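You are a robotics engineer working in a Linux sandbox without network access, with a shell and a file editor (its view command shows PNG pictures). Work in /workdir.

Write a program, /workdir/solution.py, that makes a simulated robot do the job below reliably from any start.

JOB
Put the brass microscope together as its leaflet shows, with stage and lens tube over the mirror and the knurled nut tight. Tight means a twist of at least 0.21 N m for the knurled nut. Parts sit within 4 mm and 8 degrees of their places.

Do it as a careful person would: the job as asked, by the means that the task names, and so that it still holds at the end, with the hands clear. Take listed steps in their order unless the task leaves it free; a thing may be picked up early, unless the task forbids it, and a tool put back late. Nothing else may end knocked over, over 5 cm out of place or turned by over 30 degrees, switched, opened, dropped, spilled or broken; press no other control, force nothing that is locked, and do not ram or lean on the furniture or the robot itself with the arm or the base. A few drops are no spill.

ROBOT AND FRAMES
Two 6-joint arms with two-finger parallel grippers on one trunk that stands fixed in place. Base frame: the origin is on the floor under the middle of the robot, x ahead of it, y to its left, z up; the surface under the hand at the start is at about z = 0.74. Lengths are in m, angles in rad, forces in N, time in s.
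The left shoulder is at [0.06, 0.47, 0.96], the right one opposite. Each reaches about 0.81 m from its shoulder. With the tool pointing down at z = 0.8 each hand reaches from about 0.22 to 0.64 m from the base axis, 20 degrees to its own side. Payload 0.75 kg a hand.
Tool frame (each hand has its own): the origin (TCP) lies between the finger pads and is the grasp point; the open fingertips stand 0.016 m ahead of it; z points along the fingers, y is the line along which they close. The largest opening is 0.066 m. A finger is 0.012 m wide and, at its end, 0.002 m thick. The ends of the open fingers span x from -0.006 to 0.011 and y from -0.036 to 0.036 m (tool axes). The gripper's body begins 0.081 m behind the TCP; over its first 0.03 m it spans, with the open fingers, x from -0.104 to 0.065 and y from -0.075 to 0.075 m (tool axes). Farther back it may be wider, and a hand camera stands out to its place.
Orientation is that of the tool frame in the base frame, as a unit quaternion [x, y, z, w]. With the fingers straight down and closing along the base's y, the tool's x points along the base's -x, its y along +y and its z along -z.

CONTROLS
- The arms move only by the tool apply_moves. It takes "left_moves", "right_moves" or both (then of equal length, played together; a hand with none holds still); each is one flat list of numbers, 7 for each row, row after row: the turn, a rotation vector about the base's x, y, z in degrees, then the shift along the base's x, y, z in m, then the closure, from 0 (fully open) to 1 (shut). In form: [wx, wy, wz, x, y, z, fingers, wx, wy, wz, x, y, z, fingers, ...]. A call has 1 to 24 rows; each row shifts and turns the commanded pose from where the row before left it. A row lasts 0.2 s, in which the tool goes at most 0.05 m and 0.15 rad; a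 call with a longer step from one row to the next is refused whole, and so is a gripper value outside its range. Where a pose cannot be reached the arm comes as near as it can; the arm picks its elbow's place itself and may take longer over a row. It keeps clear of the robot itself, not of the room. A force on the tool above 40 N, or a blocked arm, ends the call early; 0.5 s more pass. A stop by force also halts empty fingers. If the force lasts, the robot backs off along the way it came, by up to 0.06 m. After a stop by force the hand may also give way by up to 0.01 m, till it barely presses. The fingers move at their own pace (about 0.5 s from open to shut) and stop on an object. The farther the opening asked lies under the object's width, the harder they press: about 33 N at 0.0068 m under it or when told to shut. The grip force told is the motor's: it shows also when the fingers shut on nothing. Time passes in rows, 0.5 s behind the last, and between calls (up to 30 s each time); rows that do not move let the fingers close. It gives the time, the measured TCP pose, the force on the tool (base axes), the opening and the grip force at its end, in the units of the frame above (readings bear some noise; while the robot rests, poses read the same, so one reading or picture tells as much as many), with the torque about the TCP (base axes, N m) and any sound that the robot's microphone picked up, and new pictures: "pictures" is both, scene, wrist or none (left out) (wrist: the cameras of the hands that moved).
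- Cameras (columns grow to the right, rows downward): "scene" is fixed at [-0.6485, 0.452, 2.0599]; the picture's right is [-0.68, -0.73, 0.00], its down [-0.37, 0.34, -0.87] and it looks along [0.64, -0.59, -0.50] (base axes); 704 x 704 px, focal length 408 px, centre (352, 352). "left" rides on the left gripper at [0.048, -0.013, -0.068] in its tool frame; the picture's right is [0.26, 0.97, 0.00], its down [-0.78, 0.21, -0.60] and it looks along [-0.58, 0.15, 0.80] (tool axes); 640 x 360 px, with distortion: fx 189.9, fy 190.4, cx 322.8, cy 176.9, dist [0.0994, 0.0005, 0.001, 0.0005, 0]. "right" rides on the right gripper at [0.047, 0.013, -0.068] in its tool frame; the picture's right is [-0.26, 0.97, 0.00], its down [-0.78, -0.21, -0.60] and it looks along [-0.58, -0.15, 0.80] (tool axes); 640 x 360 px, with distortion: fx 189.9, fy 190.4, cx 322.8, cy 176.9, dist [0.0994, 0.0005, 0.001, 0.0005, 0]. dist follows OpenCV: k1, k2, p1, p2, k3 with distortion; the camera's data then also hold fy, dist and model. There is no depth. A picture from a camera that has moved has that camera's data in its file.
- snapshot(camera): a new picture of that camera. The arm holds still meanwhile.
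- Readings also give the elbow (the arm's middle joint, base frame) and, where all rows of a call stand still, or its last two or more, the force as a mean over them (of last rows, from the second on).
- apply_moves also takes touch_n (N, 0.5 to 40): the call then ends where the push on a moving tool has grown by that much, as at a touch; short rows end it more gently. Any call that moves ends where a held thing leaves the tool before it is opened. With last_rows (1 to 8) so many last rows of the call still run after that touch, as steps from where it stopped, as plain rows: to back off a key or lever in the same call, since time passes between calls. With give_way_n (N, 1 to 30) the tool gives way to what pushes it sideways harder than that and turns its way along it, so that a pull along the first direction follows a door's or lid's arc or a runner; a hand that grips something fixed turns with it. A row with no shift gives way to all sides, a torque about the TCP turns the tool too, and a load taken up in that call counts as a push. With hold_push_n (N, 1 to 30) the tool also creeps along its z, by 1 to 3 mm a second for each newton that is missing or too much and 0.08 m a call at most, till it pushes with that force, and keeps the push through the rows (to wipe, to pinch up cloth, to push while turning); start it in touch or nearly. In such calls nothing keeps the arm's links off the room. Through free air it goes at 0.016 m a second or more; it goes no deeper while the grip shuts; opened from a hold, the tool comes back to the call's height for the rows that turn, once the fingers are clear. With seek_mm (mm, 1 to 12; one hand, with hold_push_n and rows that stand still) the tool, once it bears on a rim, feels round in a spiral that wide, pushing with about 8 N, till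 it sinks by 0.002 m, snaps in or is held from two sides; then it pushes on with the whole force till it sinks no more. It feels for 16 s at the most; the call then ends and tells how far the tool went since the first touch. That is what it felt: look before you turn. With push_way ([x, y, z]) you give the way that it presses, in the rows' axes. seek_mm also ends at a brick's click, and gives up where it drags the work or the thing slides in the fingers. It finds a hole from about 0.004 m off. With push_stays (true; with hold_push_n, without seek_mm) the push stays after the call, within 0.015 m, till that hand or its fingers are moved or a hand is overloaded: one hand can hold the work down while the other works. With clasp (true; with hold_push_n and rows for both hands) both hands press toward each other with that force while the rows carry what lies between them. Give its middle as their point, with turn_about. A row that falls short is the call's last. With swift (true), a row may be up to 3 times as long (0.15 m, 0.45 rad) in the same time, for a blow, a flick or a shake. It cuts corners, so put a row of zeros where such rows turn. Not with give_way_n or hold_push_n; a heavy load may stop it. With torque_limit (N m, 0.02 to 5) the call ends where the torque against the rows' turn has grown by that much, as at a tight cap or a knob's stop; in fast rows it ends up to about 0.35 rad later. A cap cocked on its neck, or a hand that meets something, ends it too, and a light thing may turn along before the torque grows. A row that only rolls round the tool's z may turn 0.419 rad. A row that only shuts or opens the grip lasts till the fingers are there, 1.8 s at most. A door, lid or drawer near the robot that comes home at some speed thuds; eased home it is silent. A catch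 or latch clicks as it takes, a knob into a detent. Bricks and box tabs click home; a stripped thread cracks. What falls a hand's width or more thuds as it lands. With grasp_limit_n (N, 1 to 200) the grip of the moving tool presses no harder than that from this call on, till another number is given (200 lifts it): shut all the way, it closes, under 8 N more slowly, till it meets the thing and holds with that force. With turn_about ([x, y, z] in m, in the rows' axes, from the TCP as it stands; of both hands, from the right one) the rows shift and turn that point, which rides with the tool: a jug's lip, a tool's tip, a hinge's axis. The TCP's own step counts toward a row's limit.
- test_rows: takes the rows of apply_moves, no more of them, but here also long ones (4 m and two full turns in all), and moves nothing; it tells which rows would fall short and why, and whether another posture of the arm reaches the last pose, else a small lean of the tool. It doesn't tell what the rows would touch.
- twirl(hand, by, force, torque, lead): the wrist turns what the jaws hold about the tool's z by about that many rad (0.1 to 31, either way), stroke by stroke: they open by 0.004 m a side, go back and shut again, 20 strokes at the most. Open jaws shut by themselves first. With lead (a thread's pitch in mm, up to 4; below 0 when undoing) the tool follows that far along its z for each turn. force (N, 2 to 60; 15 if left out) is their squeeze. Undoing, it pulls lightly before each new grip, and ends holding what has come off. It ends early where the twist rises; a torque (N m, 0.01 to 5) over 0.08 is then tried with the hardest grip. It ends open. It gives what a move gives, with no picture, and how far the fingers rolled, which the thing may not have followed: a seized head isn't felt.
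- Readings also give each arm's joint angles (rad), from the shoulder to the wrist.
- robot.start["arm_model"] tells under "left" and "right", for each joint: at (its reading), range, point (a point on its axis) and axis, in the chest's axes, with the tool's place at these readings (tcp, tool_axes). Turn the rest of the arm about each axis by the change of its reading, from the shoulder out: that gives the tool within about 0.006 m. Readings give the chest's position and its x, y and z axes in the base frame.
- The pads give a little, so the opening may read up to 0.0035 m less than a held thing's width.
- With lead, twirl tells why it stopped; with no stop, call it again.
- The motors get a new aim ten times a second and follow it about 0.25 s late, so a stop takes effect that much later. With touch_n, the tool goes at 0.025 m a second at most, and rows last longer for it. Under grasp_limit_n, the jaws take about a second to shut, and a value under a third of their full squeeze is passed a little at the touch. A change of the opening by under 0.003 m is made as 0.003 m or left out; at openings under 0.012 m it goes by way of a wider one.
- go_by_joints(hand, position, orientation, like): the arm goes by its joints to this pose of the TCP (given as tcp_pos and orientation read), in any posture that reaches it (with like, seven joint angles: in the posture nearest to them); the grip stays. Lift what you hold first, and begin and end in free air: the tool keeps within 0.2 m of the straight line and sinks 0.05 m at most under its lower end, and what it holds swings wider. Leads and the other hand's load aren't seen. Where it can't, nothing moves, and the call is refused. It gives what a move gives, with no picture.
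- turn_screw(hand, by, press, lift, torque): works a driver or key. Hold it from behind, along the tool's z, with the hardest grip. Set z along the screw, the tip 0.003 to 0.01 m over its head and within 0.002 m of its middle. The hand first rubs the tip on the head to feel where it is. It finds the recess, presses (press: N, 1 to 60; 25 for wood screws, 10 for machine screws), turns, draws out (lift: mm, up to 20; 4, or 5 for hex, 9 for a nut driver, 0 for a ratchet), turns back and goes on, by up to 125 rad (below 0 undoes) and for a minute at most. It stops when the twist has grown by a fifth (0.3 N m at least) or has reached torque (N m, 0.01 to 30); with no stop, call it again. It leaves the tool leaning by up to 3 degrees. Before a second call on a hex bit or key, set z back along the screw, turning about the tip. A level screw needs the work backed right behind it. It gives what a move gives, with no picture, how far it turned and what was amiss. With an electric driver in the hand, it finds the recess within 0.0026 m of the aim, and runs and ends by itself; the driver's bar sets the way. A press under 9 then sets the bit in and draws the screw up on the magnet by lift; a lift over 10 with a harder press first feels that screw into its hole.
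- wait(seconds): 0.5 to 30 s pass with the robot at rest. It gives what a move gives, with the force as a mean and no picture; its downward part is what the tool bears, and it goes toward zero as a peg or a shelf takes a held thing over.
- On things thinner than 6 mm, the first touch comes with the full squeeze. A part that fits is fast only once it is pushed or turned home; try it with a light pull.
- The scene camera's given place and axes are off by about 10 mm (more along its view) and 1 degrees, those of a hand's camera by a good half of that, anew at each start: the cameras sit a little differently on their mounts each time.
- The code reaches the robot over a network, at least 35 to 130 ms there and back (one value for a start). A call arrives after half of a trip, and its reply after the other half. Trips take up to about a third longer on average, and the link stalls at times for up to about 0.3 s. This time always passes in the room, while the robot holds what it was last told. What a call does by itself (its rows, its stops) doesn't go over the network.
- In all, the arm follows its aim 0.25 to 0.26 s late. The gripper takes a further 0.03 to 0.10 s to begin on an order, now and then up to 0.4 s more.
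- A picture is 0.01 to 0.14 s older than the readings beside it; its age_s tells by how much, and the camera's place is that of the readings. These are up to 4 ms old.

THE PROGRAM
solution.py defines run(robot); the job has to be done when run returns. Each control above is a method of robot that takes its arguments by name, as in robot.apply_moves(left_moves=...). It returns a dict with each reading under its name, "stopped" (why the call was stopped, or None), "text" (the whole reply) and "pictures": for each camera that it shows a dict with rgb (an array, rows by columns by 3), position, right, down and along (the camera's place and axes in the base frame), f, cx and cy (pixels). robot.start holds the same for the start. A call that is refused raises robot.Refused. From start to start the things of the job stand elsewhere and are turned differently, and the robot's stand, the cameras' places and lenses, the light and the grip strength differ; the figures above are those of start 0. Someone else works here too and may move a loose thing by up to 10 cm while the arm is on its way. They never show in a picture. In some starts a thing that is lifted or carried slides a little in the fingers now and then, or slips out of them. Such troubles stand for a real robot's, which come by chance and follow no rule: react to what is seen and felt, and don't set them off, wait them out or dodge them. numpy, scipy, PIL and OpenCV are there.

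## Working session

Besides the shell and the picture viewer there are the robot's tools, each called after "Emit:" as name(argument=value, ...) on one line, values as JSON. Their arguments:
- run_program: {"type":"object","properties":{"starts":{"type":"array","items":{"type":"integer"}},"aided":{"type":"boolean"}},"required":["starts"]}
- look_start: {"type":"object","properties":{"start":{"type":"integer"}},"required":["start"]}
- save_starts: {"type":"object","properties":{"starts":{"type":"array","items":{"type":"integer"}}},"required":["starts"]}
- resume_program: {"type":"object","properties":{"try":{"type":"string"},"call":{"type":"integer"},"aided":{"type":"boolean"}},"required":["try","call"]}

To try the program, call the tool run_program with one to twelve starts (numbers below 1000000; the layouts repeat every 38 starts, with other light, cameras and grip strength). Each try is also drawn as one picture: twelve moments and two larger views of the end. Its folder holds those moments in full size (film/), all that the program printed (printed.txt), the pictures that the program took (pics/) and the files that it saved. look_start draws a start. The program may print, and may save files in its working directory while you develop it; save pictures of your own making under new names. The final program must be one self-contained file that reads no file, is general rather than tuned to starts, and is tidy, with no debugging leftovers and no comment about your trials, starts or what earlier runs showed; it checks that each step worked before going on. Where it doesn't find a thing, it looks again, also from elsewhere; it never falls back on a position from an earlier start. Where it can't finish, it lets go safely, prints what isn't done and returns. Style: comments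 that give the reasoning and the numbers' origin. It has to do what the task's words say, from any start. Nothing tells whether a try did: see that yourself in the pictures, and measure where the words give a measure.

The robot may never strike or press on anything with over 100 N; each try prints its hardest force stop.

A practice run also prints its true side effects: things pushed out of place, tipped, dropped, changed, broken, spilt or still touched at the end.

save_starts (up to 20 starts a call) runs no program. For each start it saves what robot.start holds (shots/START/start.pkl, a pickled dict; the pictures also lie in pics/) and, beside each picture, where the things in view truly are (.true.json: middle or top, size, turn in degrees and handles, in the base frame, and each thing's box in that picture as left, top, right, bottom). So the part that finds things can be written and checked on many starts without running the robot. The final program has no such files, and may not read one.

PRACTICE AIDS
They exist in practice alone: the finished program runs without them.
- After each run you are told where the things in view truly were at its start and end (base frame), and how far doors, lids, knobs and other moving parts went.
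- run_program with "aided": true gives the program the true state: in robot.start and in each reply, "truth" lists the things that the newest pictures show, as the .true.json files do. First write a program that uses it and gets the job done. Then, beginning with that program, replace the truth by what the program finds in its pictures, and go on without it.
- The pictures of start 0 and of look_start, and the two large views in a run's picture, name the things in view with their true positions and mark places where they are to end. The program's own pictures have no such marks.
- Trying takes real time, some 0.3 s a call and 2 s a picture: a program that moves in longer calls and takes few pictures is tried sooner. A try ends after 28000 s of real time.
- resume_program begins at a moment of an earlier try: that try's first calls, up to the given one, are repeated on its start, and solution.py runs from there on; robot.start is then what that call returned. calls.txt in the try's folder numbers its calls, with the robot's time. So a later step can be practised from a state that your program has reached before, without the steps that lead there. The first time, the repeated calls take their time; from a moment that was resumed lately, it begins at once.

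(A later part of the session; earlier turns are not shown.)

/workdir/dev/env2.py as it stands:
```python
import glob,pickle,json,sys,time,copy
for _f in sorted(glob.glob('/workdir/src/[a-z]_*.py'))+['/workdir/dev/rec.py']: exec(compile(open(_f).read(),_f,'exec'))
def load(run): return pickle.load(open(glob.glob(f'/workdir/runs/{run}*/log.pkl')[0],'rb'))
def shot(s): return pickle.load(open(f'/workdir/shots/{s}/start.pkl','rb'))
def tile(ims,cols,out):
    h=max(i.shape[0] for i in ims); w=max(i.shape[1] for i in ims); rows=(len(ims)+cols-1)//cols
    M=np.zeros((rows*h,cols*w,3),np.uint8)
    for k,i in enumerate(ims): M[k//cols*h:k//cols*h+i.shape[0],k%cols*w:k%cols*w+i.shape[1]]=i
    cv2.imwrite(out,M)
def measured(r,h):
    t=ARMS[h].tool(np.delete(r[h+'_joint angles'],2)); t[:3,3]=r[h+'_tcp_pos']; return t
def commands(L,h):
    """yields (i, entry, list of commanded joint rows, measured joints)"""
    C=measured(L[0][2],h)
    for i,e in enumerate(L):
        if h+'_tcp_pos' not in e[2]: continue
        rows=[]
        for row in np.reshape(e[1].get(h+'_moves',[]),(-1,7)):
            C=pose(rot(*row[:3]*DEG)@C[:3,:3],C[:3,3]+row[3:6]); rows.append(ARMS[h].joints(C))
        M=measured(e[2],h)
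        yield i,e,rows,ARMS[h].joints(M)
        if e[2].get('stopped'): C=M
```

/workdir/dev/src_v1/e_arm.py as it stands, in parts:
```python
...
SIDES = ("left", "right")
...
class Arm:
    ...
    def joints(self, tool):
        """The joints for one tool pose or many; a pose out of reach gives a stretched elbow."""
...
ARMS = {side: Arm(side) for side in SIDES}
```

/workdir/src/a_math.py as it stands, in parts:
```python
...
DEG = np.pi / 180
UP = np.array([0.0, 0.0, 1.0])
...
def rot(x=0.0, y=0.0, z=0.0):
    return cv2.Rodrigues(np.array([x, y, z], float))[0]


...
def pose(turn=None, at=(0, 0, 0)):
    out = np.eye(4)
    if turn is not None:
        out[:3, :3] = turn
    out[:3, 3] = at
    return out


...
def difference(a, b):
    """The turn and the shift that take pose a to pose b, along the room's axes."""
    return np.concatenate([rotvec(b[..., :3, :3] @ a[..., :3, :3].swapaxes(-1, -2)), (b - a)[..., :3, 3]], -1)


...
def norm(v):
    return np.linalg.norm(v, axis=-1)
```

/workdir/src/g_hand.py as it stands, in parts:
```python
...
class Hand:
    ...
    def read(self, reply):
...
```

```bash
cd /workdir; grep -v "^  look" runs/013_start14/printed.txt | cut -c1-210 | head -150
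```

```text
drag 0.0 25.0
   belief foot [555.61  86.34 740.27] vs truth [-0.02 -0.03  0.17  0.49 -1.34  0.27] tilt 0 [0.74, 0.888] [0.513, 0.085, 0.814] -90.0
  at grasp True [-0.22 -0.3   0.03 -0.16 -1.09  0.99] [ 0.9 -0.6  1.8]
  gap 0.0118 25.4
  in hand [ 0.06 -0.26 -0.01  0.91  0.29 -0.29]
    [-0.28 -1.41 -0.44 11.68  2.3  -0.1 ] [ 0.1   1.73  1.06 -9.61 -4.21 -0.55] [14.2 -9.2  1. ] [0.23, 0.02, -0.29]
    [-0.12 -0.68  1.61 11.22 11.85  0.02] [  0.12   1.99  -0.66 -17.34 -15.37  -0.59] [16.2 -8.9  1.4] [0.22, -0.23, -0.04]
    [ 0.22 -0.45  1.65 13.89 14.51  0.14] [ -0.14   2.23  -1.82 -26.13 -24.83  -0.65] [15.9 -3.8  2. ] [-0.12, -0.01, -0.09]
  in hand [ 0.02 -0.27  0.03  0.92  0.33 -0.28]
   belief foot [526.53 107.4  740.16] vs truth [-0.14  0.39 -0.14  1.38 -1.25  0.16] tilt 0 [0.74, 0.888] [0.487, 0.094, 0.814] -73.0
    [ 0.21  0.01  0.94 15.83 15.89 -0.25] [ -0.35   1.99  -2.35 -27.37 -27.    -0.18] [15.1 -4.5  2.1] [-0.27, -0.01, 0.0]
    [ 0.4   0.01  0.39 17.9  16.98  0.09] [ -0.68   1.99  -2.45 -29.35 -28.17  -0.19] [14.3 -2.1  1.8] [-0.23, -0.1, -0.02]
    [ 0.37 -0.03  0.36 16.88 16.35 -0.06] [ -0.93   2.02  -2.69 -28.45 -27.42   0.01] [14.7 -2.   0.8] [-0.25, -0.19, -0.05]
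  in hand [-0.01 -0.27  0.01  0.74  0.31 -0.48]
   belief foot [486.02 115.43 739.95] vs truth [-0.47  0.19 -0.38  5.99 -1.53 -0.05] tilt 0 [0.74, 0.888] [0.455, 0.095, 0.814] -59.0
    [ 0.25 -0.17 -0.44 19.31 14.14  0.15] [ -1.17   2.1   -2.22 -30.81 -25.28  -0.1 ] [15.8 -2.3  0.2] [-0.08, -0.3, -0.15]
    [ 0.12  0.09 -0.09 16.1  14.43  0.25] [ -1.23   1.95  -2.27 -28.38 -24.71  -0.27] [16.5 -4.2 -0.1] [0.09, -0.03, 0.07]
   STOP 60 apply_moves None ["row 1 (row 1: the arm can't take that pose from this posture; short by 0.0 m and 0.052 rad)"]
   belief foot [479.01 119.36 740.05] vs truth [-0.02 -0.46  1.64 -0.12 -0.69  0.05] tilt 0 [0.74, 0.888] [0.444, 0.094, 0.814] -55.0
  vs goal [-0.25  0.39  1.64 24.01 19.36  0.05]
plan mirror right yaw az lean [15.  0. 35.] room 0.17505277158978316
   belief mirror [423.92 -65.5  761.98] vs truth [ 0.62 -0.1   0.27 -0.79  0.68  0.98] tilt 0 [0.761, 0.806] [0.423, -0.065, 0.784] -78.0
  at grasp True [ 0.3  -0.2  -0.18  0.76 -0.23  0.23] [-1.4 -1.3  1.4]
  gap 0.0382 25.3
  in hand [ 0.2  -0.25  0.39  0.69 -0.43 -0.21]
  in hand [-0.75  2.61  0.88  0.94 -0.52 -0.22]
   belief mirror [424.75 -62.04 801.61] vs truth [-0.67  2.85  0.97 -2.12 -1.56  0.61] tilt 0 [0.801, 0.846] [0.423, -0.064, 0.824] -78.0
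  off [-0.46 -2.92  0.96  2.44  0.11 40.78]
  off [-0.    0.08 -0.21  0.78  0.72 20.04] sd [0.49 0.55 0.64 1.22 1.12 1.14]
  settled False 107 [ 0.24  0.13  0.1   0.86 -0.44 16.14]
  SEEK 107 {'stopped': None, 'time': 202.0, 'the right tool went since the first touch': [0.0003, 0.002, 0.0]} [-0.1   3.17 -0.18 -8.02 -2.1  14.72] [-4.2 -8.5 10.3] lead was [ 1.36 -1.4  -1.01  5.46  5.22 16.3
  off [-0.06  3.13 -0.22 -8.29 -2.2  14.72]
   belief mirror [433.45  92.48 761.48] vs truth [-0.22  2.8   1.24 -2.82 -0.53  1.48] tilt 2 [0.76, 0.806] [0.432, 0.09, 0.783] -41.0
   belief foot [478.64 119.44 740.95] vs truth [-0.03 -0.34  0.46  0.13 -0.97  0.95] tilt 0 [0.74, 0.888] [0.444, 0.094, 0.814] -55.0
  SEEK 109 {'stopped': None, 'time': 219.9, 'the right tool went since the first touch': [0.0006, 0.0034, -0.0003]} [ -0.23   2.67  -1.01 -11.17  -4.11  14.78] [-4.3 -5.9  9.7] lead was [ 0.06  0.01  0.04 -0.1 
  off [ -0.19   2.63  -1.05 -11.23  -4.16  14.77]
   belief mirror [433.81  96.   761.52] vs truth [-0.33  2.31  0.41 -2.04 -0.7   1.52] tilt 1 [0.76, 0.805] [0.433, 0.094, 0.783] -41.0
   belief foot [478.64 119.44 740.95] vs truth [-0.03 -0.34  0.46  0.13 -0.97  0.95] tilt 0 [0.74, 0.888] [0.444, 0.094, 0.814] -55.0
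   STOP 111 apply_moves stopped in row 2 (right hand): it sank and bears again, or is held from two sides; the commanded pose is now the measured one []
  SEEK 111 {'stopped': 'stopped in row 2 (right hand): it sank and bears again, or is held from two sides; the commanded pose is now the measured one', 'time': 227.5, 'the right tool went since the first touch'
  off [ -0.01   3.24   0.05 -14.69  -4.78   1.67]
   belief mirror [435.47  99.02 748.41] vs truth [-0.15  2.92  0.51 -2.49 -0.18  1.41] tilt 0 [0.747, 0.792] [0.434, 0.097, 0.77] -40.0
   belief foot [478.64 119.44 740.95] vs truth [-0.03 -0.34  0.46  0.13 -0.97  0.95] tilt 0 [0.74, 0.888] [0.444, 0.094, 0.814] -55.0
  rests [ -0.6    3.15  14.98 -11.7   -9.66   1.74]
   belief mirror [433.76  99.43 748.49] vs truth [-0.64  2.84 13.49 11.32 -5.31 21.49] tilt 40 [0.727, 0.792] [0.446, 0.102, 0.759] -53.0
   belief foot [478.65 119.6  740.97] vs truth [-0.03 -0.32  0.51  0.03 -1.1   0.97] tilt 0 [0.74, 0.888] [0.444, 0.094, 0.814] -55.0
no plan stage
plan column left yaw az lean [330. 315.   0.] room 0.2858184443837767
   belief column [360.31 257.12 740.07] vs truth [ 0.02 -0.   -0.    0.46 -1.23  0.07] tilt 0 [0.74, 0.774] [0.361, 0.256, 0.757] -79.0
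  at grasp True [-0.05 -0.06 -0.24 -0.76 -0.65  0.59] [-0.6  0.1  2.3]
  gap 0.0242 25.0
  in hand [0.27 0.28 0.04 0.09 0.5  0.5 ]
  in hand [0.35 0.25 0.03 0.1  0.53 0.66]
   belief column [360.03 255.99 780.64] vs truth [ 0.43  0.19 -0.03  0.77 -1.15  0.64] tilt 0 [0.78, 0.814] [0.361, 0.255, 0.797] -79.0
  off [-0.33 -0.57  0.5  -1.77 -4.14 85.52]
  off [ 0.05 -0.1   0.06 -0.42 -0.1  74.06] sd [0.3  0.3  0.25 0.61 0.57 0.69]
  settled True 148 [ 0.05 -0.1  -0.11  0.67  0.89 72.25]
  SEEK 148 {'stopped': None, 'time': 294.2} [ 0.41  0.27 -0.04  0.75  0.24 -5.11] [1.3 0.2 1.4] lead was [-0.15 -0.77 -0.41 -2.06 -3.36  7.85]
  off [ 0.34  0.27 -0.1   0.76  0.18 -5.41]
   belief column [478.87 119.88 815.5 ] vs truth [ 0.55  0.12 -0.67 -0.07 -1.88  0.5 ] tilt 0 [0.815, 0.849] [0.479, 0.118, 0.832] -84.0
   belief foot [479.44 119.83 740.4 ] vs truth [ 0.11 -0.23  0.42 -0.75 -0.83  0.4 ] tilt 0 [0.74, 0.888] [0.444, 0.094, 0.814] -55.0
  rests [  0.08   0.2  -30.06   1.32  -1.04  -8.79]
   belief column [477.88 120.24 812.11] vs truth [ 0.16  0.12 -0.65  0.88 -2.35  8.11] tilt 0 [0.804, 0.838] [0.479, 0.118, 0.821] -84.0
   belief foot [479.46 119.98 740.4 ] vs truth [ 0.07 -0.14  0.41 -0.85 -0.95  0.4 ] tilt 0 [0.74, 0.888] [0.444, 0.094, 0.814] -55.0
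plan arm left yaw az lean [ 0.  0. 20.] room 0.18634471469084224
   belief arm [628.02 278.87 740.16] vs truth [ 0.01  0.03  0.41  2.   -1.52  0.16] tilt 0 [0.74, 0.764] [0.613, 0.305, 0.752] -153.0
  at grasp False [ 0.12 -0.12  0.26  1.62  1.83  0.01] [2.9 0.8 7.8]
  gap 0.0255 25.1
  in hand [ 0.69 -0.76 -0.14  0.94  0.58  0.18]
  in hand [-0.92 -0.01 -0.55  0.52  0.16  0.06]
   belief arm [625.97 276.64 774.6 ] vs truth [-1.06  0.23 -0.13  1.82 -1.37  0.6 ] tilt 0 [0.774, 0.799] [0.611, 0.303, 0.786] -153.0
  off [-1.83 -0.84 -0.16  1.11  0.8  52.33]
  off [-0.21 -0.03  0.04  0.79 -0.58 39.39] sd [0.3  0.26 0.24 0.46 0.38 0.52]
  settled False 205 [-0.26 -0.04  0.65 -0.96 -0.88 36.66]
   STOP 205 apply_moves stopped in row 2 (left hand): it sank and bears again, or is held from two sides; the commanded pose is now the measured one []
  SEEK 205 {'stopped': 'stopped in row 2 (left hand): it sank and bears again, or is held from two sides; the commanded pose is now the measured one', 'time': 367.9, 'the left tool went since the first touch': 
  off [ -0.43  -0.38   0.53   0.06   0.25 -16.08]
   belief arm [480.11 119.65 838.97] vs truth [-0.39 -0.48  1.02 -1.38 -0.54  1.97] tilt 1 [0.837, 0.862] [0.453, 0.1, 0.85] -55.0
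   belief foot [479.93 119.73 740.35] vs truth [ 0.04 -0.09  0.49 -0.27 -1.04  0.35] tilt 0 [0.74, 0.888] [0.445, 0.094, 0.814] -55.0
  rests [ -1.31   1.18  -0.69  -0.77   0.24 -17.62]
   belief arm [480.77 120.09 837.46] vs truth [-1.29  1.11 -0.2  -2.17 -0.53  1.46] tilt 2 [0.836, 0.863] [0.453, 0.1, 0.849] -55.0
   belief foot [479.93 119.74 740.37] vs truth [ 0.02 -0.07  0.49 -0.28 -1.05  0.37] tilt 0 [0.74, 0.888] [0.445, 0.094, 0.814] -55.0
plan nut right yaw az lean [  0. 135.   5.] room 0.31029781011274704
   belief nut [ 525.48 -205.08  740.07] vs truth [ 0.01 -0.01  0.    0.53 -1.66  0.07] tilt 0 [0.74, 0.755] [0.524, -0.206, 0.747] -166.0
  at grasp True [-0.07  0.07 -0.11 -1.06 -0.26 -0.41] [-4.  -2.4  3.6]
  gap 0.0284 24.3
  in hand [ 0.88 -0.84  0.07  1.05 -0.41  0.82]
  in hand [ 1.26 -0.78  0.37  1.01 -0.41  0.92]
   belief nut [ 521.41 -206.82  773.55] vs truth [ 1.72 -0.41 -0.11 -0.41 -2.38 -0.45] tilt 1 [0.774, 0.789] [0.519, -0.207, 0.781] -166.0
   belief nut [302.71 -35.49 740.16] vs truth [-0.79  0.39 -0.5   1.78 -3.24  0.16] tilt 0 [0.74, 0.755] [0.3, -0.038, 0.747] -166.0
plan nut left yaw az lean [270.  15.   0.] room 0.174685529617153
   belief nut [301.8  -35.55 740.39] vs truth [-0.53  0.54 -0.24  1.94 -2.34  0.39] tilt 0 [0.74, 0.755] [0.3, -0.038, 0.747] -166.0
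  at grasp True [ 0.28  0.15  0.25 -0.33  0.21 -0.89] [-2.3  6.   1.2]
  gap 0.0284 25.1
  in hand [ 1.08 -0.2  -0.58 -0.32  0.39  1.04]
  in hand [ 0.21 -1.25 -0.41 -0.3   0.29  0.95]
   belief nut [301.77 -35.6  778.9 ] vs truth [-0.52 -1.42 -0.65  1.9  -2.3   0.9 ] tilt 0 [0.778, 0.793] [0.3, -0.038, 0.786] -166.0
  off [ 3.04 -1.02  0.39  0.76 -0.97 32.47]
  off [-0.01  0.06 -0.01 -0.19 -1.51 23.74] sd [0.45 0.4  0.6  0.43 0.44 0.57]
  settled True 286 [ 0.01  0.01  0.03 -0.07 -0.47 19.24]
  SEEK 286 {'stopped': None, 'time': 497.7, 'the left tool went since the first touch': [0.0014, 0.0021, -0.0008]} [-0.07  3.62 -2.11  0.41 -2.8   8.44] [ 2.8 -8.1  7.1] lead was [-0.14 -2.54 -0.63 -0.27  2.32 
  off [-0.32  2.77 -2.22 -0.01 -0.96  8.46]
   belief nut [481.29 120.94 881.28] vs truth [-0.33  2.84 -0.71  0.61 -0.77  0.28] tilt 0 [0.881, 0.896] [0.481, 0.12, 0.889] -146.0
   belief foot [480.55 120.21 740.42] vs truth [ 0.07 -0.03 -1.49  0.53 -0.74  0.42] tilt 0 [0.74, 0.889] [0.447, 0.094, 0.814] -53.0
  TWIRL 288 {'stopped': None, 'time': 569.6, 'fingers rolled': 4.765, 'strokes': 5} [481.86 123.15 872.67]
    {'name': 'knurled nut', 'centre': [0.481, 0.12, 0.888], 'size': [0.03, 0.03, 0.015], 'yaw': -58.0, 'tilt': 0, 'foot_top_z': [0.88, 0.895]} {'name': 'microscope foot', 'centre': [0.447, 0.095, 0.814], 'size'
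  TWIRL 290 {'stopped': None, 'time': 645.5, 'fingers rolled': 3.403, 'strokes': 4} [483.97 119.18 875.96]
    {'name': 'knurled nut', 'centre': [0.481, 0.12, 0.887], 'size': [0.03, 0.03, 0.015], 'yaw': 69.0, 'tilt': 0, 'foot_top_z': [0.88, 0.895]} {'name': 'microscope foot', 'centre': [0.448, 0.095, 0.814], 'size':
  TWIRL 292 {'stopped': None, 'time': 731.2, 'fingers rolled': 2.513, 'strokes': 4} [486.45 121.59 864.47]
    {'name': 'knurled nut', 'centre': [0.477, 0.124, 0.887], 'size': [0.03, 0.03, 0.015], 'yaw': -88.0, 'tilt': 0, 'foot_top_z': [0.879, 0.894]} {'name': 'microscope foot', 'centre': [0.443, 0.099, 0.814], 'siz
   STOP 294 twirl the twist at the wrist rose to the torque asked for []
  TWIRL 294 {'stopped': 'the twist at the wrist rose to the torque asked for', 'time': 805.8, 'fingers rolled': 0.733, 'strokes': 2} [484.89 126.63 846.25]
    {'name': 'knurled nut', 'centre': [0.482, 0.123, 0.887], 'size': [0.03, 0.03, 0.015], 'yaw': -93.0, 'tilt': 0, 'foot_top_z': [0.879, 0.894]} {'name': 'microscope foot', 'centre': [0.445, 0.101, 0.814], 'siz
  rests [  6.21   1.54 153.71 -11.44   0.22 -41.88]
   belief nut [489.54 127.13 830.99] vs truth [  -5.75   -3.62 -167.58   -7.31   -4.52  -48.01] tilt 0 [0.879, 0.894] [0.482, 0.123, 0.887] -93.0
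   belief foot [480.13 120.54 740.48] vs truth [ 0.08 -0.03  4.49  2.92  1.35  0.48] tilt 0 [0.74, 0.888] [0.445, 0.101, 0.814] -59.0
plan tube right yaw az lean [330.  45.  40.] room 0.2816836561193822
   belief tube [581.47 -76.66 739.74] vs truth [-0.02  0.02 -0.   -3.72 -0.01 -0.26] tilt 0 [0.74, 0.851] [0.578, -0.078, 0.795] -69.0
  at grasp True [-0.15 -0.04 -0.13 -0.05  0.29 -1.26] [-5.9 -3.2  0.6]
  gap 0.023 25.0
  in hand [-0.04  0.29  0.1  -0.34 -0.2   1.35]
  in hand [-0.04  0.29  0.1  -0.34 -0.2   1.35]
   belief tube [581.41 -76.58 768.04] vs truth [-0.23  0.63 -0.8  -2.77 -0.41  0.04] tilt 1 [0.768, 0.88] [0.579, -0.078, 0.824] -68.0
  off [ 1.6  -2.14 -0.11  1.57  5.55 45.68]
  off [-0.08  0.58  0.04 -0.5   2.08 51.34] sd [0.26 0.29 0.28 0.62 0.48 0.71]
  settled True 342 [ 0.16 -0.07  0.41  0.31 -0.17 61.28]
  SEEK 342 {'stopped': None, 'time': 884.7, 'the right tool went since the first touch': [-0.0025, 0.0006, -0.0247]} [-1.03  0.23  0.25  0.77 -4.56 -4.9 ] [-2.2 -2.8  3.7] lead was [ 1.11 -0.92 -0.21  1.13  1.9
  off [-1.42  0.04  0.55 -0.09 -2.77 -5.7 ]
   belief tube [431.22  88.5  817.32] vs truth [-1.27  0.1  -2.08 -1.99  1.8  -0.68] tilt 5 [0.818, 0.933] [0.429, 0.09, 0.875] -82.0
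   belief foot [480.38 120.27 740.69] vs truth [ 0.14 -0.04  4.37  2.84  1.7   0.69] tilt 0 [0.74, 0.888] [0.445, 0.101, 0.814] -59.0
  rests [  0.11  -0.71 -29.25   2.46   1.71 -14.59]
   belief tube [430.27  82.93 808.51] vs truth [ 0.42 -0.59 -1.86  1.    9.01  5.51] tilt 3 [0.803, 0.916] [0.43, 0.092, 0.86] -82.0
   belief foot [480.3  120.33 740.79] vs truth [ 0.16 -0.01  4.39  2.89  1.61  0.79] tilt 0 [0.74, 0.888] [0.445, 0.101, 0.814] -59.0
plan eyepiece left yaw az lean [ 75. 195.  35.] room 0.09318544082568048
plan eyepiece right yaw az lean [120. 255.  40.] room 0.32305278287904193
   belief eyepiece [ 334.19 -155.62  740.33] vs truth [ 0.08 -0.03 -0.   -1.31  2.24  0.33] tilt 0 [0.74, 0.773] [0.332, -0.157, 0.756] 2.0
  at grasp True [-0.06  0.08  0.03 -0.8  -0.24 -0.67] [-1.2 -3.   2. ]
  gap 0.0255 24.8
  in hand [ 1.42 -0.53 -0.08  0.48  1.26  0.7 ]
  in hand [ 1.64  0.04 -0.02  0.13  1.14  0.8 ]
   belief eyepiece [ 334.13 -155.35  781.35] vs truth [ 1.51 -0.08 -0.56 -1.48  3.21  0.35] tilt 0 [0.781, 0.814] [0.331, -0.157, 0.798] 3.0
  off [-1.89 -0.23 -0.34  1.2  -7.24 33.33]
  off [ 0.24 -1.46  0.19  0.47 -1.16 27.23] sd [0.4  0.4  0.21 0.55 0.62 0.55]
  settled False 388 [-0.17 -0.05 -0.09  0.3  -0.18 16.4 ]
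  SEEK 388 {'stopped': None, 'time': 959.1, 'the right tool went since the first touch': [-0.0006, -0.0023, -0.0015]} [ 2.93 -0.62 -0.71  1.48  0.88  0.43] [-1.7 -3.4  4.9] lead was [ 2.79 -1.27 -0.01 -0.46  0.
  off [ 2.93 -0.64 -0.52  1.88  0.26  0.52]
   belief eyepiece [433.33  85.87 914.23] vs truth [ 2.8  -0.62  1.73  1.7  -0.4   0.23] tilt 3 [0.914, 0.949] [0.432, 0.087, 0.931] 63.0
   belief foot [480.43 120.65 740.91] vs truth [ 0.1  -0.1   4.25  2.61  1.41  0.91] tilt 0 [0.74, 0.888] [0.445, 0.101, 0.814] -59.0
  rests [  0.92   1.89 119.17   2.64   1.03  -9.13]
   belief eyepiece [430.07  84.11 904.69] vs truth [ 1.59  0.05 -4.59  4.98 -4.4  -2.31] tilt 12 [0.907, 0.946] [0.427, 0.09, 0.926] 69.0
```

View /workdir/runs/013_start14/film.png

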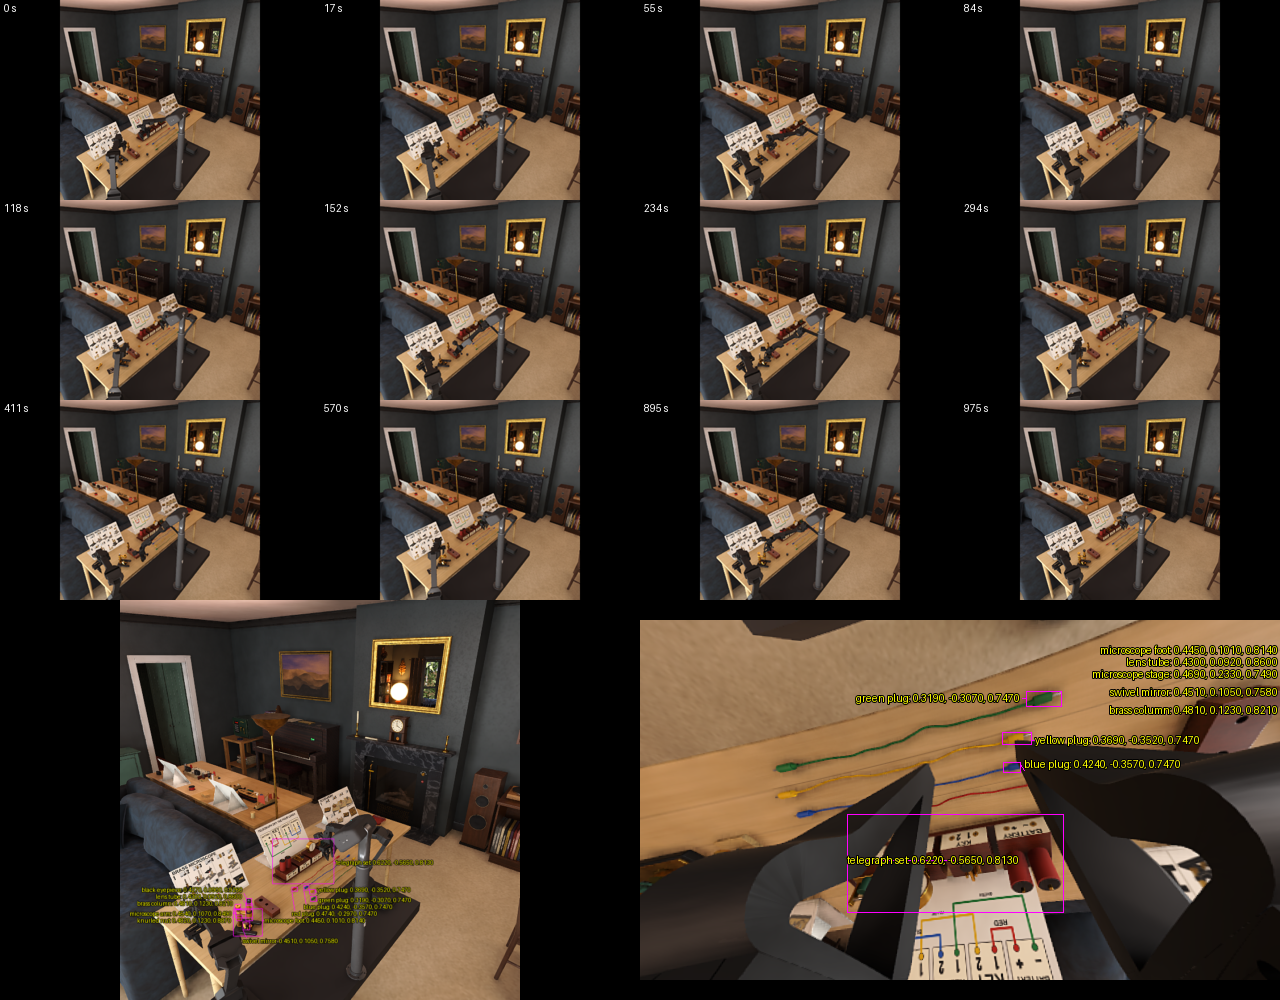

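```bash
cd /workdir; grep -v "^  look\|belief foot\|in hand" runs/013_start40/printed.txt | cut -c1-260 | sed 's/stopped in row 2 ([a-z]* hand): it sank and bears again, or is held from two sides; the commanded pose is now the measured one/SANK/; s/tool went since the first touch/went/' | head -75
```

```text
plan mirror right yaw az lean [195.   0. -25.] room 0.046129273157266226
   STOP 35 apply_moves None ['row 12 (row 12: joint 5 at its end (1 is at the shoulder); short by 0.021 m and 0.052 rad)']
   belief mirror [ 430.94 -138.64  761.4 ] vs truth [-0.67 -1.11 -1.06  0.65  2.73  0.4 ] tilt 0 [0.761, 0.806] [0.43, -0.136, 0.784] -57.0
   STOP 37 apply_moves None ['row 3 (row 3: joint 5 at its end (1 is at the shoulder); short by 0.005 m and 0.0 rad)']
   STOP 38 apply_moves None ['row 3 (row 3: joint 5 at its end (1 is at the shoulder); short by 0.005 m and 0.0 rad)']
  at grasp False [ 0.34 -0.22 -0.35 -2.51 -8.87 22.36] [-6.7 -6.9  1.1]
  gap 0.0 26.1
   belief mirror [ 427.72 -145.12  811.68] vs truth [-0.6  -1.42 -1.22  6.88  6.4  50.68] tilt 0 [0.761, 0.806] [0.43, -0.136, 0.784] -57.0
   STOP 89 apply_moves None ['row 16 (row 16: the arm is stretched; short by 0.007 m and 0.052 rad)']
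   STOP 90 apply_moves None ['row 1 (row 1: the arm is stretched; short by 0.005 m and 0.052 rad)']
  off [  12.46   19.35  -82.54  -24.19 -115.45  172.55]
  off [  12.54   17.55  -76.94  -20.88 -102.19  139.74] sd [3.03 3.03 2.32 1.58 1.62 1.7 ]
  settled False 156 [  11.58   17.27  -76.65  -23.61 -103.92  137.42]
  SEEK 156 {'stopped': None, 'time': 244.1} [  11.11   17.38  -75.43  -27.1  -105.74   56.63] [3.  4.9 0. ] lead was [  -4.76  -22.22   80.58  -18.43  137.66 -128.07]
  off [  10.87   16.9   -75.09  -27.87 -106.96   58.6 ]
   belief mirror [397.16 -25.91 804.14] vs truth [ -15.43   13.66   85.75  -32.42 -110.22   43.14] tilt 0 [0.761, 0.806] [0.43, -0.136, 0.784] -57.0
  SEEK 158 {'stopped': None, 'time': 257.5} [  11.71   16.9   -74.46  -28.24 -105.45  -13.68] [1.6 0.7 1.3] lead was [0. 0. 0. 0. 0. 0.]
  off [  11.6    16.93  -74.49  -28.34 -105.61  -13.89]
   belief mirror [396.3  -24.69 731.66] vs truth [ -15.38   14.44   86.28  -32.36 -111.7   -29.34] tilt 0 [0.761, 0.806] [0.43, -0.136, 0.784] -57.0
  rests [-20.52  10.09 118.34   1.19 109.72 -14.09]
   belief mirror [395.17 -25.09 731.49] vs truth [ -15.45   14.13   86.12  -31.2  -111.99  -29.51] tilt 0 [0.761, 0.806] [0.43, -0.136, 0.784] -57.0
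plan stage left yaw az lean [ 0. 90.  0.] room 0.26116299669321863
   belief stage [325.8  270.83 740.06] vs truth [ 0.01 -0.05  0.44 -0.97  0.02  0.06] tilt 0 [0.74, 0.758] [0.355, 0.299, 0.749] 134.0
  at grasp True [-0.08 -0.15  0.06 -0.71 -0.65  0.28] [ 0.2 -0.7  2.3]
  gap 0.0255 33.3
   belief stage [325.11 270.15 780.03] vs truth [-1.65 -0.34  0.33 -0.52  0.04  1.03] tilt 0 [0.779, 0.798] [0.354, 0.298, 0.789] 134.0
  off [ -1.16  -0.44  -0.08  -0.66  -5.11 110.42]
  off [ 0.01 -0.29  0.2  -0.43 -0.43 90.92] sd [0.39 0.28 0.25 0.46 0.5  0.69]
  settled True 199 [-0.15 -0.21  0.2   0.55 -0.08 89.1 ]
  SEEK 199 {'stopped': None, 'time': 331.9, 'the left went': [-0.0015, 0.002, -0.0476]} [-0.4  -0.28 -0.25 -0.24 -0.73 22.43] [-3.6  5.2 -0.4] lead was [-2.83 -1.03 -0.63  1.16 -4.6  13.27]
  off [-0.25 -0.44 -0.26  0.45 -0.33 22.2 ]
   belief stage [456.26  84.42 825.16] vs truth [-0.32 -0.45 -0.04 -0.66  1.58  0.16] tilt 0 [0.825, 0.843] [0.416, 0.086, 0.834] -90.0
  SEEK 201 {'stopped': None, 'time': 351.8, 'the left went': [0.0002, 0.001, -0.0005]} [ 2.11 -1.32 -3.58  0.68 -0.34  1.01] [  2.6 -14.2   4. ] lead was [-0.04 -0.04 -0.    0.    0.    0.  ]
  off [ 1.8  -1.02 -3.48  0.36  0.03  0.86]
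   belief stage [456.32  84.09 803.82] vs truth [ 1.76 -0.97 -0.31 -0.87  1.79 -0.18] tilt 0 [0.804, 0.822] [0.416, 0.088, 0.813] -93.0
  rests [  0.26  -1.61  -2.    -8.38 -17.44  -0.86]
   belief stage [465.08 101.53 802.12] vs truth [  0.22  -1.61   1.16  -8.7  -16.08  -1.88] tilt 0 [0.804, 0.822] [0.416, 0.088, 0.813] -93.0
plan column left yaw az lean [330. 345.   5.] room 0.3708529050256701
   belief column [399.38 196.96 739.91] vs truth [-0.05  0.09  0.   -1.72  0.15 -0.09] tilt 0 [0.74, 0.774] [0.398, 0.198, 0.757] -122.0
  at grasp False [ 0.01  0.07 -0.21 10.71 18.16 -0.92] [0.5 0.2 1.3]
  gap 0.0 25.8
   belief column [408.19 213.59 774.76] vs truth [-0.54  0.3  72.28 45.   -0.31 39.76] tilt 90 [0.735, 0.768] [0.397, 0.17, 0.752] 166.0
  off [  0.7    1.25   3.    -5.19 -36.09  90.67]
  off [  0.    -0.01   0.13  -0.99 -21.01  70.41] sd [3.01 3.01 0.25 1.56 1.58 1.67]
  settled False 281 [  0.04   0.17   0.09  -1.14 -21.06  67.44]
  SEEK 281 {'stopped': None, 'time': 452.1} [ -0.17   0.96   0.58  -2.79 -21.89  -7.54] [0.9 1.2 1.6] lead was [  0.67  -0.22  -3.2  -19.85 -30.85   7.98]
  off [ -0.14   0.97   0.63  -2.45 -21.67  -7.89]
   belief column [469.68 101.7  812.82] vs truth [ -0.78   0.67  74.78 -48.68 -87.05  77.82] tilt 90 [0.735, 0.768] [0.397, 0.17, 0.752] 166.0
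  rests [  0.06   1.15 -28.18 -20.11 -24.71  -8.54]
   belief column [476.72 108.97 812.18] vs truth [ -0.97   0.73  75.96 -39.93 -92.12  77.18] tilt 90 [0.735, 0.768] [0.397, 0.17, 0.752] 166.0
plan arm left yaw az lean [ 0.  0. 10.] room 0.39475287005315934
   belief arm [494.17 241.11 740.39] vs truth [-0.01  0.01  0.03 -0.35 -0.03  0.39] tilt 0 [0.74, 0.764] [0.476, 0.268, 0.752] -146.0
  at grasp True [-0.04  0.07 -0.15 -0.38  0.07  0.05] [-5.4  3.   2.8]
  gap 0.0255 32.7
   belief arm [492.77 240.58 778.5 ] vs truth [-0.12  0.04  0.27  0.27 -0.51  0.5 ] tilt 0 [0.778, 0.802] [0.475, 0.267, 0.79] -147.0
  off [-0.71 -0.18  0.29 -1.5  -0.23 58.37]
  off [-0.48 -0.05  0.12 -0.57 -0.36 42.  ] sd [1.08 1.06 0.58 0.72 0.63 0.76]
  settled False 328 [ 0.02  0.3   0.18 -0.56 -0.59 35.52]
   STOP 328 apply_moves SANK []
  SEEK 328 {'stopped': 'SANK', 'time': 514.8, 'the left went': [-0.0022, 0.0011, -0.0057], 'stopped in row 2 (lef
  off [ 0.72  3.71  0.63  1.9  -0.31 14.13]
   belief arm [454.83  84.46 868.99] vs truth [ 0.69  3.73 -0.24 -0.71  1.11 11.99] tilt 8 [0.857, 0.894] [0.422, 0.085, 0.875] -89.0
  SEEK 330 {'stopped': None, 'time': 533.2, 'the left went': [0.0021, 0.0011, -0.0036]} [ 0.86  2.29 -0.73 -0.1  -1.46 10.47] [-3.1  2.5  7.1] lead was [-0.09 -0.08 -0.    0.1   0.    0.  ]
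  off [ 0.68  3.84 -0.6  -0.33 -0.23  9.82]
   belief arm [456.99  84.41 864.68] vs truth [ 0.58  3.87  0.53 -0.93  2.02  7.68] tilt 5 [0.857, 0.89] [0.424, 0.087, 0.874] -91.0
  SEEK 332 {'stopped': None, 'time': 550.8, 'the left went': [-0.0005, 0.0007, -0.0031]} [-0.46  5.6   4.1  -0.61 -0.9   6.38] [6.7 7.6 4.5] lead was [-0.04  0.04  0.01  0.1   0.    0.  ]
  off [-0.49  5.56  4.45 -0.72 -0.6   5.53]
   belief arm [457.4   84.78 860.38] vs truth [-0.52  5.6   3.61 -1.26  2.8   0.38] tilt 1 [0.86, 0.886] [0.424, 0.087, 0.873] -89.0
   STOP 334 apply_moves SANK []
  SEEK 334 {'stopped': 'SANK', 'time': 567.5, 'the left went': [-0.0005, 0.0001, -0.0041], 'stopped in row 2 (lef
  off [-0.14  5.39  5.44 -0.45 -0.67  1.44]
   belief arm [457.14  84.87 856.28] vs truth [-0.09  5.44  2.62 -0.94  2.86 -0.72] tilt 0 [0.857, 0.882] [0.424, 0.086, 0.869] -87.0
  rests [-0.15  5.33  5.48 -0.18 -0.52  1.32]
   belief arm [456.85  84.8  856.16] vs truth [-0.25  5.4   5.7  -0.75  2.2  36.16] tilt 2 [0.82, 0.847] [0.424, 0.087, 0.833] -90.0
plan nut left yaw az lean [ 75. 240.   0.] room 0.23352511214267013
```

```bash
cd /workdir; export OMP_NUM_THREADS=1 OPENBLAS_NUM_THREADS=1; cat > /tmp/a.py <<'E'
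exec(open('/workdir/dev/env2.py').read())
L=load('013_start14')
for i in (107,288,294): print(i,'\n'.join(l for l in L[i][2]['text'].split('\n') if not l.startswith(('chest','right_' if i>200 else 'left_','truth')))[:1100],'\n')
for h in SIDES:
  C=measured(L[0][2],h); last=None
  for i,e in enumerate(L):
    r=e[2]
    if h+'_tcp_pos' not in r: continue
    for row in np.reshape(e[1].get(h+'_moves',[]),(-1,7)): C=pose(rot(*row[:3]*DEG)@C[:3,:3],C[:3,3]+row[3:6])
    M=measured(r,h)
    if h+'_moves' in e[1] and e[1].get('pictures')=='wrist' and i<290 and (i>28 or i%2):
        q=ARMS[h].joints(M); d=difference(M,C)*U
        rad=(M[:3,3]-ARMS[h].shoulder)*(1,1,0); rr=norm(rad); rad/=rr; tan=np.cross(UP,rad)
        print(h[0],i,e[3][:12].ljust(12),'q',(q/DEG).round(0),'r %.2f z %.2f'%(rr,M[2,3]),'lead rad %.1f tan %.1f z %.1f pitch %.1f'%(d[3:]@rad,d[3:]@tan,d[5],d[:3]@tan),'dq',((ARMS[h].joints(C)-q)/DEG).round(1),r[h+'_ft_force'])
    if r.get('stopped') or e[0]=='twirl' or 'seek_mm' in e[1] and h+'_moves' in e[1]: C=M
E
python3 /tmp/a.py
```

```text
107 time: 202.0
right_tcp_pos: [0.4321, 0.0919, 0.7944]
right_orientation: [-0.415, 0.852, 0.12, 0.295]
right_ft_force: [-4.2, -8.5, 10.3]
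right_mean force: [-0.09, -0.06, 7.11]
right_ft_torque: [-0.05, 0.06, 0.03]
right_finger_gap: 0.0382
right_gripper_force: 25.2
right_joint angles: [1.018, 0.977, 0.0, 1.019, -0.22, 0.515, 0.267]
right_elbow: [0.2078, -0.2299, 1.078]
right joints allow a turn about the tool's z of: [2.793, -3.316]
the right tool went since the first touch: [0.0003, 0.002, 0.0] 

288 time: 569.6
left_tcp_pos: [0.4802, 0.1214, 0.8722]
left_orientation: [0.956, -0.292, 0.014, 0.001]
left_ft_force: [-3.6, 3.7, -0.4]
left_mean force: [-3.92, 3.25, -0.75]
left_ft_torque: [-0.07, -0.04, 0.06]
left_finger_gap: 0.066
left_gripper_force: 0.1
left_joint angles: [0.696, 0.75, 0.0, 1.047, -0.01, 1.318, -3.037]
left_elbow: [0.2499, 0.311, 1.1389]
fingers rolled: 4.765
strokes: 5 

294 time: 805.8
left_tcp_pos: [0.4835, 0.1249, 0.8458]
left_orientation: [0.972, 0.236, 0.021, 0.001]
left_ft_force: [-0.9, 1.2, -0.3]
left_mean force: [-1.62, 1.55, -0.2]
left_ft_torque: [-0.07, -0.06, -0.04]
left_finger_gap: 0.066
left_gripper_force: 0.1
left_joint angles: [0.696, 0.78, 0.0, 1.082, -0.035, 1.253, -1.96]
left_elbow: [0.2552, 0.308, 1.1311]
fingers rolled: 0.733
strokes: 2
stopped: the twist at the wrist rose to the torque asked for 

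l 7 survey       q [43. 29. 71.  0. 71.  3.] r 0.53 z 0.95 lead rad 2.3 tan -2.0 z 0.2 pitch -0.4 dq [ 0.6  0.2 -0.4 -1.  -0.2  0.3] [-5.4, 4.8, 0.1]
l 9 survey       q [ 28.  19.  91.  19.  55. -94.] r 0.49 z 0.94 lead rad 0.8 tan 2.0 z 7.1 pitch -2.9 dq [ 0.2 -1.9  2.  -0.5 -3.2 -0.2] [5.7, -4.4, 0.1]
l 35 pick foot    q [ 43.  48.  46. -18.  68.  49.] r 0.63 z 0.91 lead rad 1.8 tan -3.7 z 6.7 pitch -0.3 dq [ 0.4  0.4 -2.   0.   1.5  0.5] [3.5, -3.5, 2.5]
l 44 pick foot    q [ 43.  52.  54. -20.  57.  54.] r 0.63 z 0.84 lead rad 2.1 tan -0.1 z -1.6 pitch 0.2 dq [ 0.   1.  -1.6  0.1  1.   0.2] [0.7, -1.9, 2.2]
l 49 pick foot    q [ 43.  53.  54. -21.  56.  55.] r 0.63 z 0.82 lead rad 2.8 tan -0.3 z -0.6 pitch 0.1 dq [-0.   1.  -2.   0.5  1.2  0. ] [-4.6, 3.4, 4.3]
l 53 drag         q [ 46.  49.  62. -27.  60.  77.] r 0.59 z 0.82 lead rad -4.6 tan -35.6 z -0.9 pitch 1.5 dq [ 3.1  0.4 -1.2  2.3  2.1 -0.6] [15.6, -4.6, 2.4]
l 57 drag         q [ 49.  47.  67. -28.  65.  94.] r 0.56 z 0.82 lead rad -3.9 tan -39.0 z 0.0 pitch 0.8 dq [ 3.4 -0.2 -0.3  2.5  0.6 -0.8] [13.0, -2.2, 0.6]
l 66 drag         q [ 53.  39.  63. -26.  78.  96.] r 0.54 z 0.91 lead rad 2.4 tan 2.2 z 14.5 pitch -0.4 dq [-1.  -1.6 -0.5  2.3 -0.3 -3.9] [1.0, -3.1, -3.1]
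l 125 pick column  q [ 35.  19. 115.  -0.  46.   4.] r 0.37 z 0.81 lead rad 1.9 tan -1.9 z -1.4 pitch -0.2 dq [ 0.4  0.4 -0.2 -0.2 -0.3 -0.1] [0.7, 0.2, 2.9]
l 130 pick column  q [ 36.  25. 116.  -0.  39.   4.] r 0.37 z 0.78 lead rad 1.7 tan -1.7 z -0.8 pitch 0.1 dq [ 0.5  0.4 -0.5 -0.6  0.2  0.7] [0.4, 1.1, 1.5]
l 135 pick column  q [ 36.  27. 116.  -0.  37.   4.] r 0.37 z 0.76 lead rad 2.6 tan -1.1 z 0.3 pitch -0.1 dq [ 0.3  0.2 -0.6 -0.5  0.3  0.6] [-0.4, 1.6, 5.3]
l 141 pick column  q [ 36.  21. 115.  -0.  44.   4.] r 0.37 z 0.80 lead rad 8.2 tan -0.9 z 10.6 pitch -1.8 dq [ 0.2 -1.2 -0.8 -0.3  0.1  0.5] [0.4, 0.6, -5.0]
l 143 insert colum q [39. 44. 47.  0. 90.  3.] r 0.55 z 0.93 lead rad 1.5 tan -4.1 z 7.5 pitch -0.7 dq [ 0.5 -0.3 -0.8 -0.2  0.5  0.1] [-4.0, 3.1, 0.1]
l 146 insert colum q [40. 44. 50.  0. 87.  3.] r 0.55 z 0.92 lead rad 0.7 tan -4.7 z 8.1 pitch -0.6 dq [ 0.6 -0.6 -0.4 -0.3  0.4  0.1] [2.7, -2.3, 1.0]
l 149 insert colum q [40. 47. 59.  0. 74.  3.] r 0.55 z 0.84 lead rad 0.0 tan 0.0 z 0.1 pitch 0.0 dq [ 0. -0. -0. -0.  0.  0.] [1.4, -0.1, 1.1]
l 156 insert colum q [40. 43. 50.  0. 87.  3.] r 0.55 z 0.92 lead rad 1.6 tan 3.3 z 13.9 pitch -2.0 dq [-0.3 -1.8  0.5 -0.  -0.8  0.2] [-2.3, 1.8, -2.0]
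l 159 pick arm     q [ 14.  51.  60.  18.  57. -54.] r 0.60 z 0.81 lead rad 2.7 tan 4.5 z -1.2 pitch -0.2 dq [-0.3  0.6 -1.  -0.3  0.2 -0.2] [1.3, 0.5, 2.2]
l 165 pick arm     q [ 14.  55.  60.  19.  54. -56.] r 0.60 z 0.77 lead rad 2.8 tan 7.5 z 2.2 pitch -0.3 dq [-0.6  0.2 -0.9 -0.6  0.3  0.4] [-4.5, 0.7, 2.5]
l 178 pick arm     q [ 14.  56.  60.  19.  52. -56.] r 0.60 z 0.76 lead rad 3.2 tan -0.2 z 0.6 pitch -0.5 dq [ 0.2  0.2 -0.6 -0.6 -0.3  0.5] [-1.0, -0.1, 4.0]
l 184 pick arm     q [ 14.  52.  60.  18.  55. -55.] r 0.60 z 0.79 lead rad 6.8 tan 4.8 z 20.5 pitch -2.2 dq [-0.3 -1.8 -0.2 -0.2 -0.3  0.3] [8.5, -1.4, -5.1]
l 187 insert arm   q [ 47.  41.  56. -21.  83.  88.] r 0.55 z 0.92 lead rad -1.8 tan 2.8 z 7.7 pitch -2.2 dq [-0.5 -2.7  3.2  0.5 -2.8  0.8] [2.8, -2.5, 0.4]
l 191 insert arm   q [ 48.  40.  61. -21.  78.  90.] r 0.55 z 0.91 lead rad 0.0 tan 2.6 z 18.5 pitch -3.4 dq [-0.4 -3.5  2.7  0.3 -2.7  0.7] [6.0, -5.5, -3.7]
l 206 insert arm   q [ 47.  44.  64. -22.  71.  93.] r 0.55 z 0.86 lead rad 0.0 tan 0.0 z -0.1 pitch 0.0 dq [ 0.  0.  0. -0. -0.  0.] [-1.1, 1.9, -1.1]
l 212 insert arm   q [ 47.  40.  58. -21.  80.  89.] r 0.55 z 0.92 lead rad -0.5 tan 1.1 z 12.8 pitch -1.4 dq [-0.1 -1.8  0.8 -0.1 -0.5  0.1] [1.6, -1.5, -2.6]
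l 249 pick nut     q [64. 53. 53.  1. 74.  6.] r 0.56 z 0.81 lead rad -2.1 tan -2.1 z -5.8 pitch -0.4 dq [ 0.8 -0.5  2.1 -1.7 -2.1  0.3] [0.3, -1.0, 1.8]
l 255 pick nut     q [65. 56. 55. -1. 69.  7.] r 0.56 z 0.77 lead rad -0.5 tan -3.9 z -6.4 pitch -0.5 dq [ 1.   0.1  1.1 -1.8 -1.6  1. ] [1.0, -1.1, 1.5]
l 267 pick nut     q [65. 58. 55. -1. 67.  7.] r 0.56 z 0.76 lead rad 0.9 tan -2.3 z -2.6 pitch -1.1 dq [ 0.8 -0.4  1.4 -1.7 -2.   0.7] [-0.2, 0.9, 3.0]
l 273 pick nut     q [65. 54. 54. -1. 72.  7.] r 0.56 z 0.79 lead rad 7.0 tan -1.9 z 15.3 pitch -2.7 dq [ 0.7 -1.9  0.7 -1.4 -1.5  0.7] [1.0, -2.5, -3.1]
l 275 insert nut   q [39. 44. 48.  1. 89.  3.] r 0.55 z 0.92 lead rad 0.1 tan -0.8 z 8.1 pitch -2.2 dq [ 0.6 -2.4  2.8 -1.5 -2.6  0.2] [8.8, -7.5, -0.4]
l 278 insert nut   q [40. 42. 53. -1. 83.  4.] r 0.55 z 0.91 lead rad -1.4 tan -3.6 z 8.7 pitch -1.7 dq [ 0.9 -2.2  2.5 -1.6 -1.9  0.9] [6.7, -3.7, -1.3]
l 287 insert nut   q [40. 40. 61. -1. 74.  1.] r 0.55 z 0.90 lead rad -0.1 tan 0.0 z 0.0 pitch 0.0 dq [-0.  -0.   0.1  0.  -0.  -0. ] [2.9, -9.1, 7.1]
l 289 twirl        q [  40.   43.   60.   -1.   75. -174.] r 0.55 z 0.87 lead rad -0.1 tan 0.1 z 0.0 pitch 0.1 dq [-0.   0.1 -0.2  0.   0.2 -0. ] [-3.7, 3.0, -0.6]
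r 21 survey       q [53. 50. 32.  1. 88.  3.] r 0.60 z 0.95 lead rad 0.7 tan 1.2 z 3.4 pitch -0.8 dq [ 0.5 -0.8  1.  -1.1 -0.9  0.1] [-5.0, -7.1, -1.1]
r 23 survey       q [ 62.  51.  35. -16.  75.  86.] r 0.64 z 0.94 lead rad 0.7 tan 3.1 z 3.3 pitch -0.2 dq [ 0.2  0.3 -1.2  0.4  0.7  0.1] [-2.2, -3.3, 1.4]
r 30 survey       q [ 55.  50.  34.  -8.  86. -37.] r 0.60 z 0.95 lead rad 0.6 tan 2.8 z 4.2 pitch -1.3 dq [ 0.8 -1.4  2.1 -1.6 -1.8  0.8] [0.4, 0.7, 0.7]
r 32 survey       q [54. 28. 79. -2. 46.  1.] r 0.57 z 0.94 lead rad 1.4 tan -1.0 z 11.8 pitch -1.7 dq [ 0.3 -1.2  0.3 -1.8 -0.7  2.2] [4.8, 5.8, -0.9]
r 69 pick mirror  q [ 57.  32.  93. -43.  37.  72.] r 0.54 z 0.85 lead rad 2.1 tan -2.5 z -5.7 pitch 0.2 dq [-0.1  1.2 -0.9 -0.6  0.6  1. ] [1.2, 1.0, 2.1]
r 75 pick mirror  q [ 57.  37.  93. -49.  34.  79.] r 0.55 z 0.81 lead rad 5.2 tan -1.3 z -0.8 pitch -0.2 dq [-0.   1.  -1.6  0.1  0.9  0.3] [-1.8, -2.9, 1.7]
r 81 pick mirror  q [ 57.  39.  93. -52.  33.  83.] r 0.55 z 0.80 lead rad 4.1 tan -0.6 z -2.6 pitch 0.4 dq [ 0.   1.2 -1.8  1.   1.2 -0.8] [-1.2, -1.5, 3.6]
r 87 pick mirror  q [ 57.  34.  92. -46.  36.  76.] r 0.55 z 0.84 lead rad 7.5 tan 3.0 z 13.7 pitch -1.8 dq [ 0.4 -0.6 -1.3 -0.4  0.7  0.9] [1.2, 0.7, -3.9]
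r 89 insert mirro q [58. 55. 53. -7. 41.  8.] r 0.67 z 0.82 lead rad 1.4 tan 0.1 z -1.0 pitch -0.7 dq [ 0.4  0.1  0.2 -1.9 -0.9  2.1] [1.8, 1.3, 1.8]
r 93 insert mirro q [ 58.  55.  58. -11.  34.  13.] r 0.67 z 0.80 lead rad 3.5 tan 3.6 z 1.8 pitch -0.5 dq [ 0.7  0.5 -1.2 -2.2  0.5  2.2] [-0.7, -2.8, 2.4]
r 108 insert mirro q [ 58.  56.  58. -13.  29.  15.] r 0.67 z 0.79 lead rad -0.3 tan -0.1 z 0.0 pitch -0.0 dq [-0.  -0.1  0.2  0.1 -0.2 -0.1] [-4.5, -7.6, 10.5]
r 110 insert mirro q [ 59.  57.  56. -13.  31.  17.] r 0.68 z 0.79 lead rad -0.1 tan -0.1 z 0.0 pitch -0.0 dq [-0.  -0.   0.1  0.1 -0.1 -0.1] [-3.5, -6.3, 8.5]
r 112 insert mirro q [ 58.  59.  55. -13.  30.  15.] r 0.68 z 0.78 lead rad 0.0 tan 0.0 z 0.1 pitch 0.0 dq [ 0. -0.  0.  0.  0. -0.] [1.0, 0.7, 0.3]
r 121 insert mirro q [58. 49. 48. -9. 47. 11.] r 0.68 z 0.92 lead rad -2.4 tan 1.0 z 19.1 pitch -1.2 dq [ 0.2 -2.4  1.4 -0.3 -0.3 -0.4] [0.4, 1.0, -3.4]
r 215 pick nut     q [ 28.  44.  71.   2.  61. -33.] r 0.53 z 0.81 lead rad 2.2 tan 3.9 z 1.0 pitch -0.4 dq [ 0.6  0.1 -0.4 -0.6 -0.1  0.5] [0.9, 0.0, 2.1]
r 220 pick nut     q [ 29.  47.  72.   2.  57. -33.] r 0.53 z 0.77 lead rad 2.5 tan 2.6 z 2.9 pitch -0.5 dq [ 0.5 -0.2 -0.3 -0.8 -0.1  0.9] [-0.3, -0.5, 1.6]
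r 225 pick nut     q [ 29.  49.  72.   2.  55. -33.] r 0.53 z 0.76 lead rad 3.7 tan 2.2 z 4.3 pitch -0.6 dq [ 0.4 -0.2 -0.5 -0.6  0.1  0.7] [-3.7, -3.4, 2.8]
r 231 pick nut     q [ 29.  45.  73.   1.  59. -33.] r 0.53 z 0.79 lead rad 9.2 tan 1.8 z 21.9 pitch -2.4 dq [ 0.4 -1.9 -0.9 -0.5  0.4  0.4] [1.7, 0.1, -3.4]
r 233 put nut      q [62. 38. 88. -3. 49.  2.] r 0.49 z 0.78 lead rad 2.2 tan 1.6 z 1.7 pitch 0.1 dq [ 0.2  0.2 -0.8 -0.1  0.7  0.2] [0.2, 0.6, 1.9]
r 245 put nut      q [62. 35. 87. -3. 53.  2.] r 0.49 z 0.81 lead rad 7.3 tan -1.5 z 18.3 pitch -1.8 dq [-0.1 -1.6 -1.  -0.3  0.8  0.4] [0.5, 2.0, -3.8]
```

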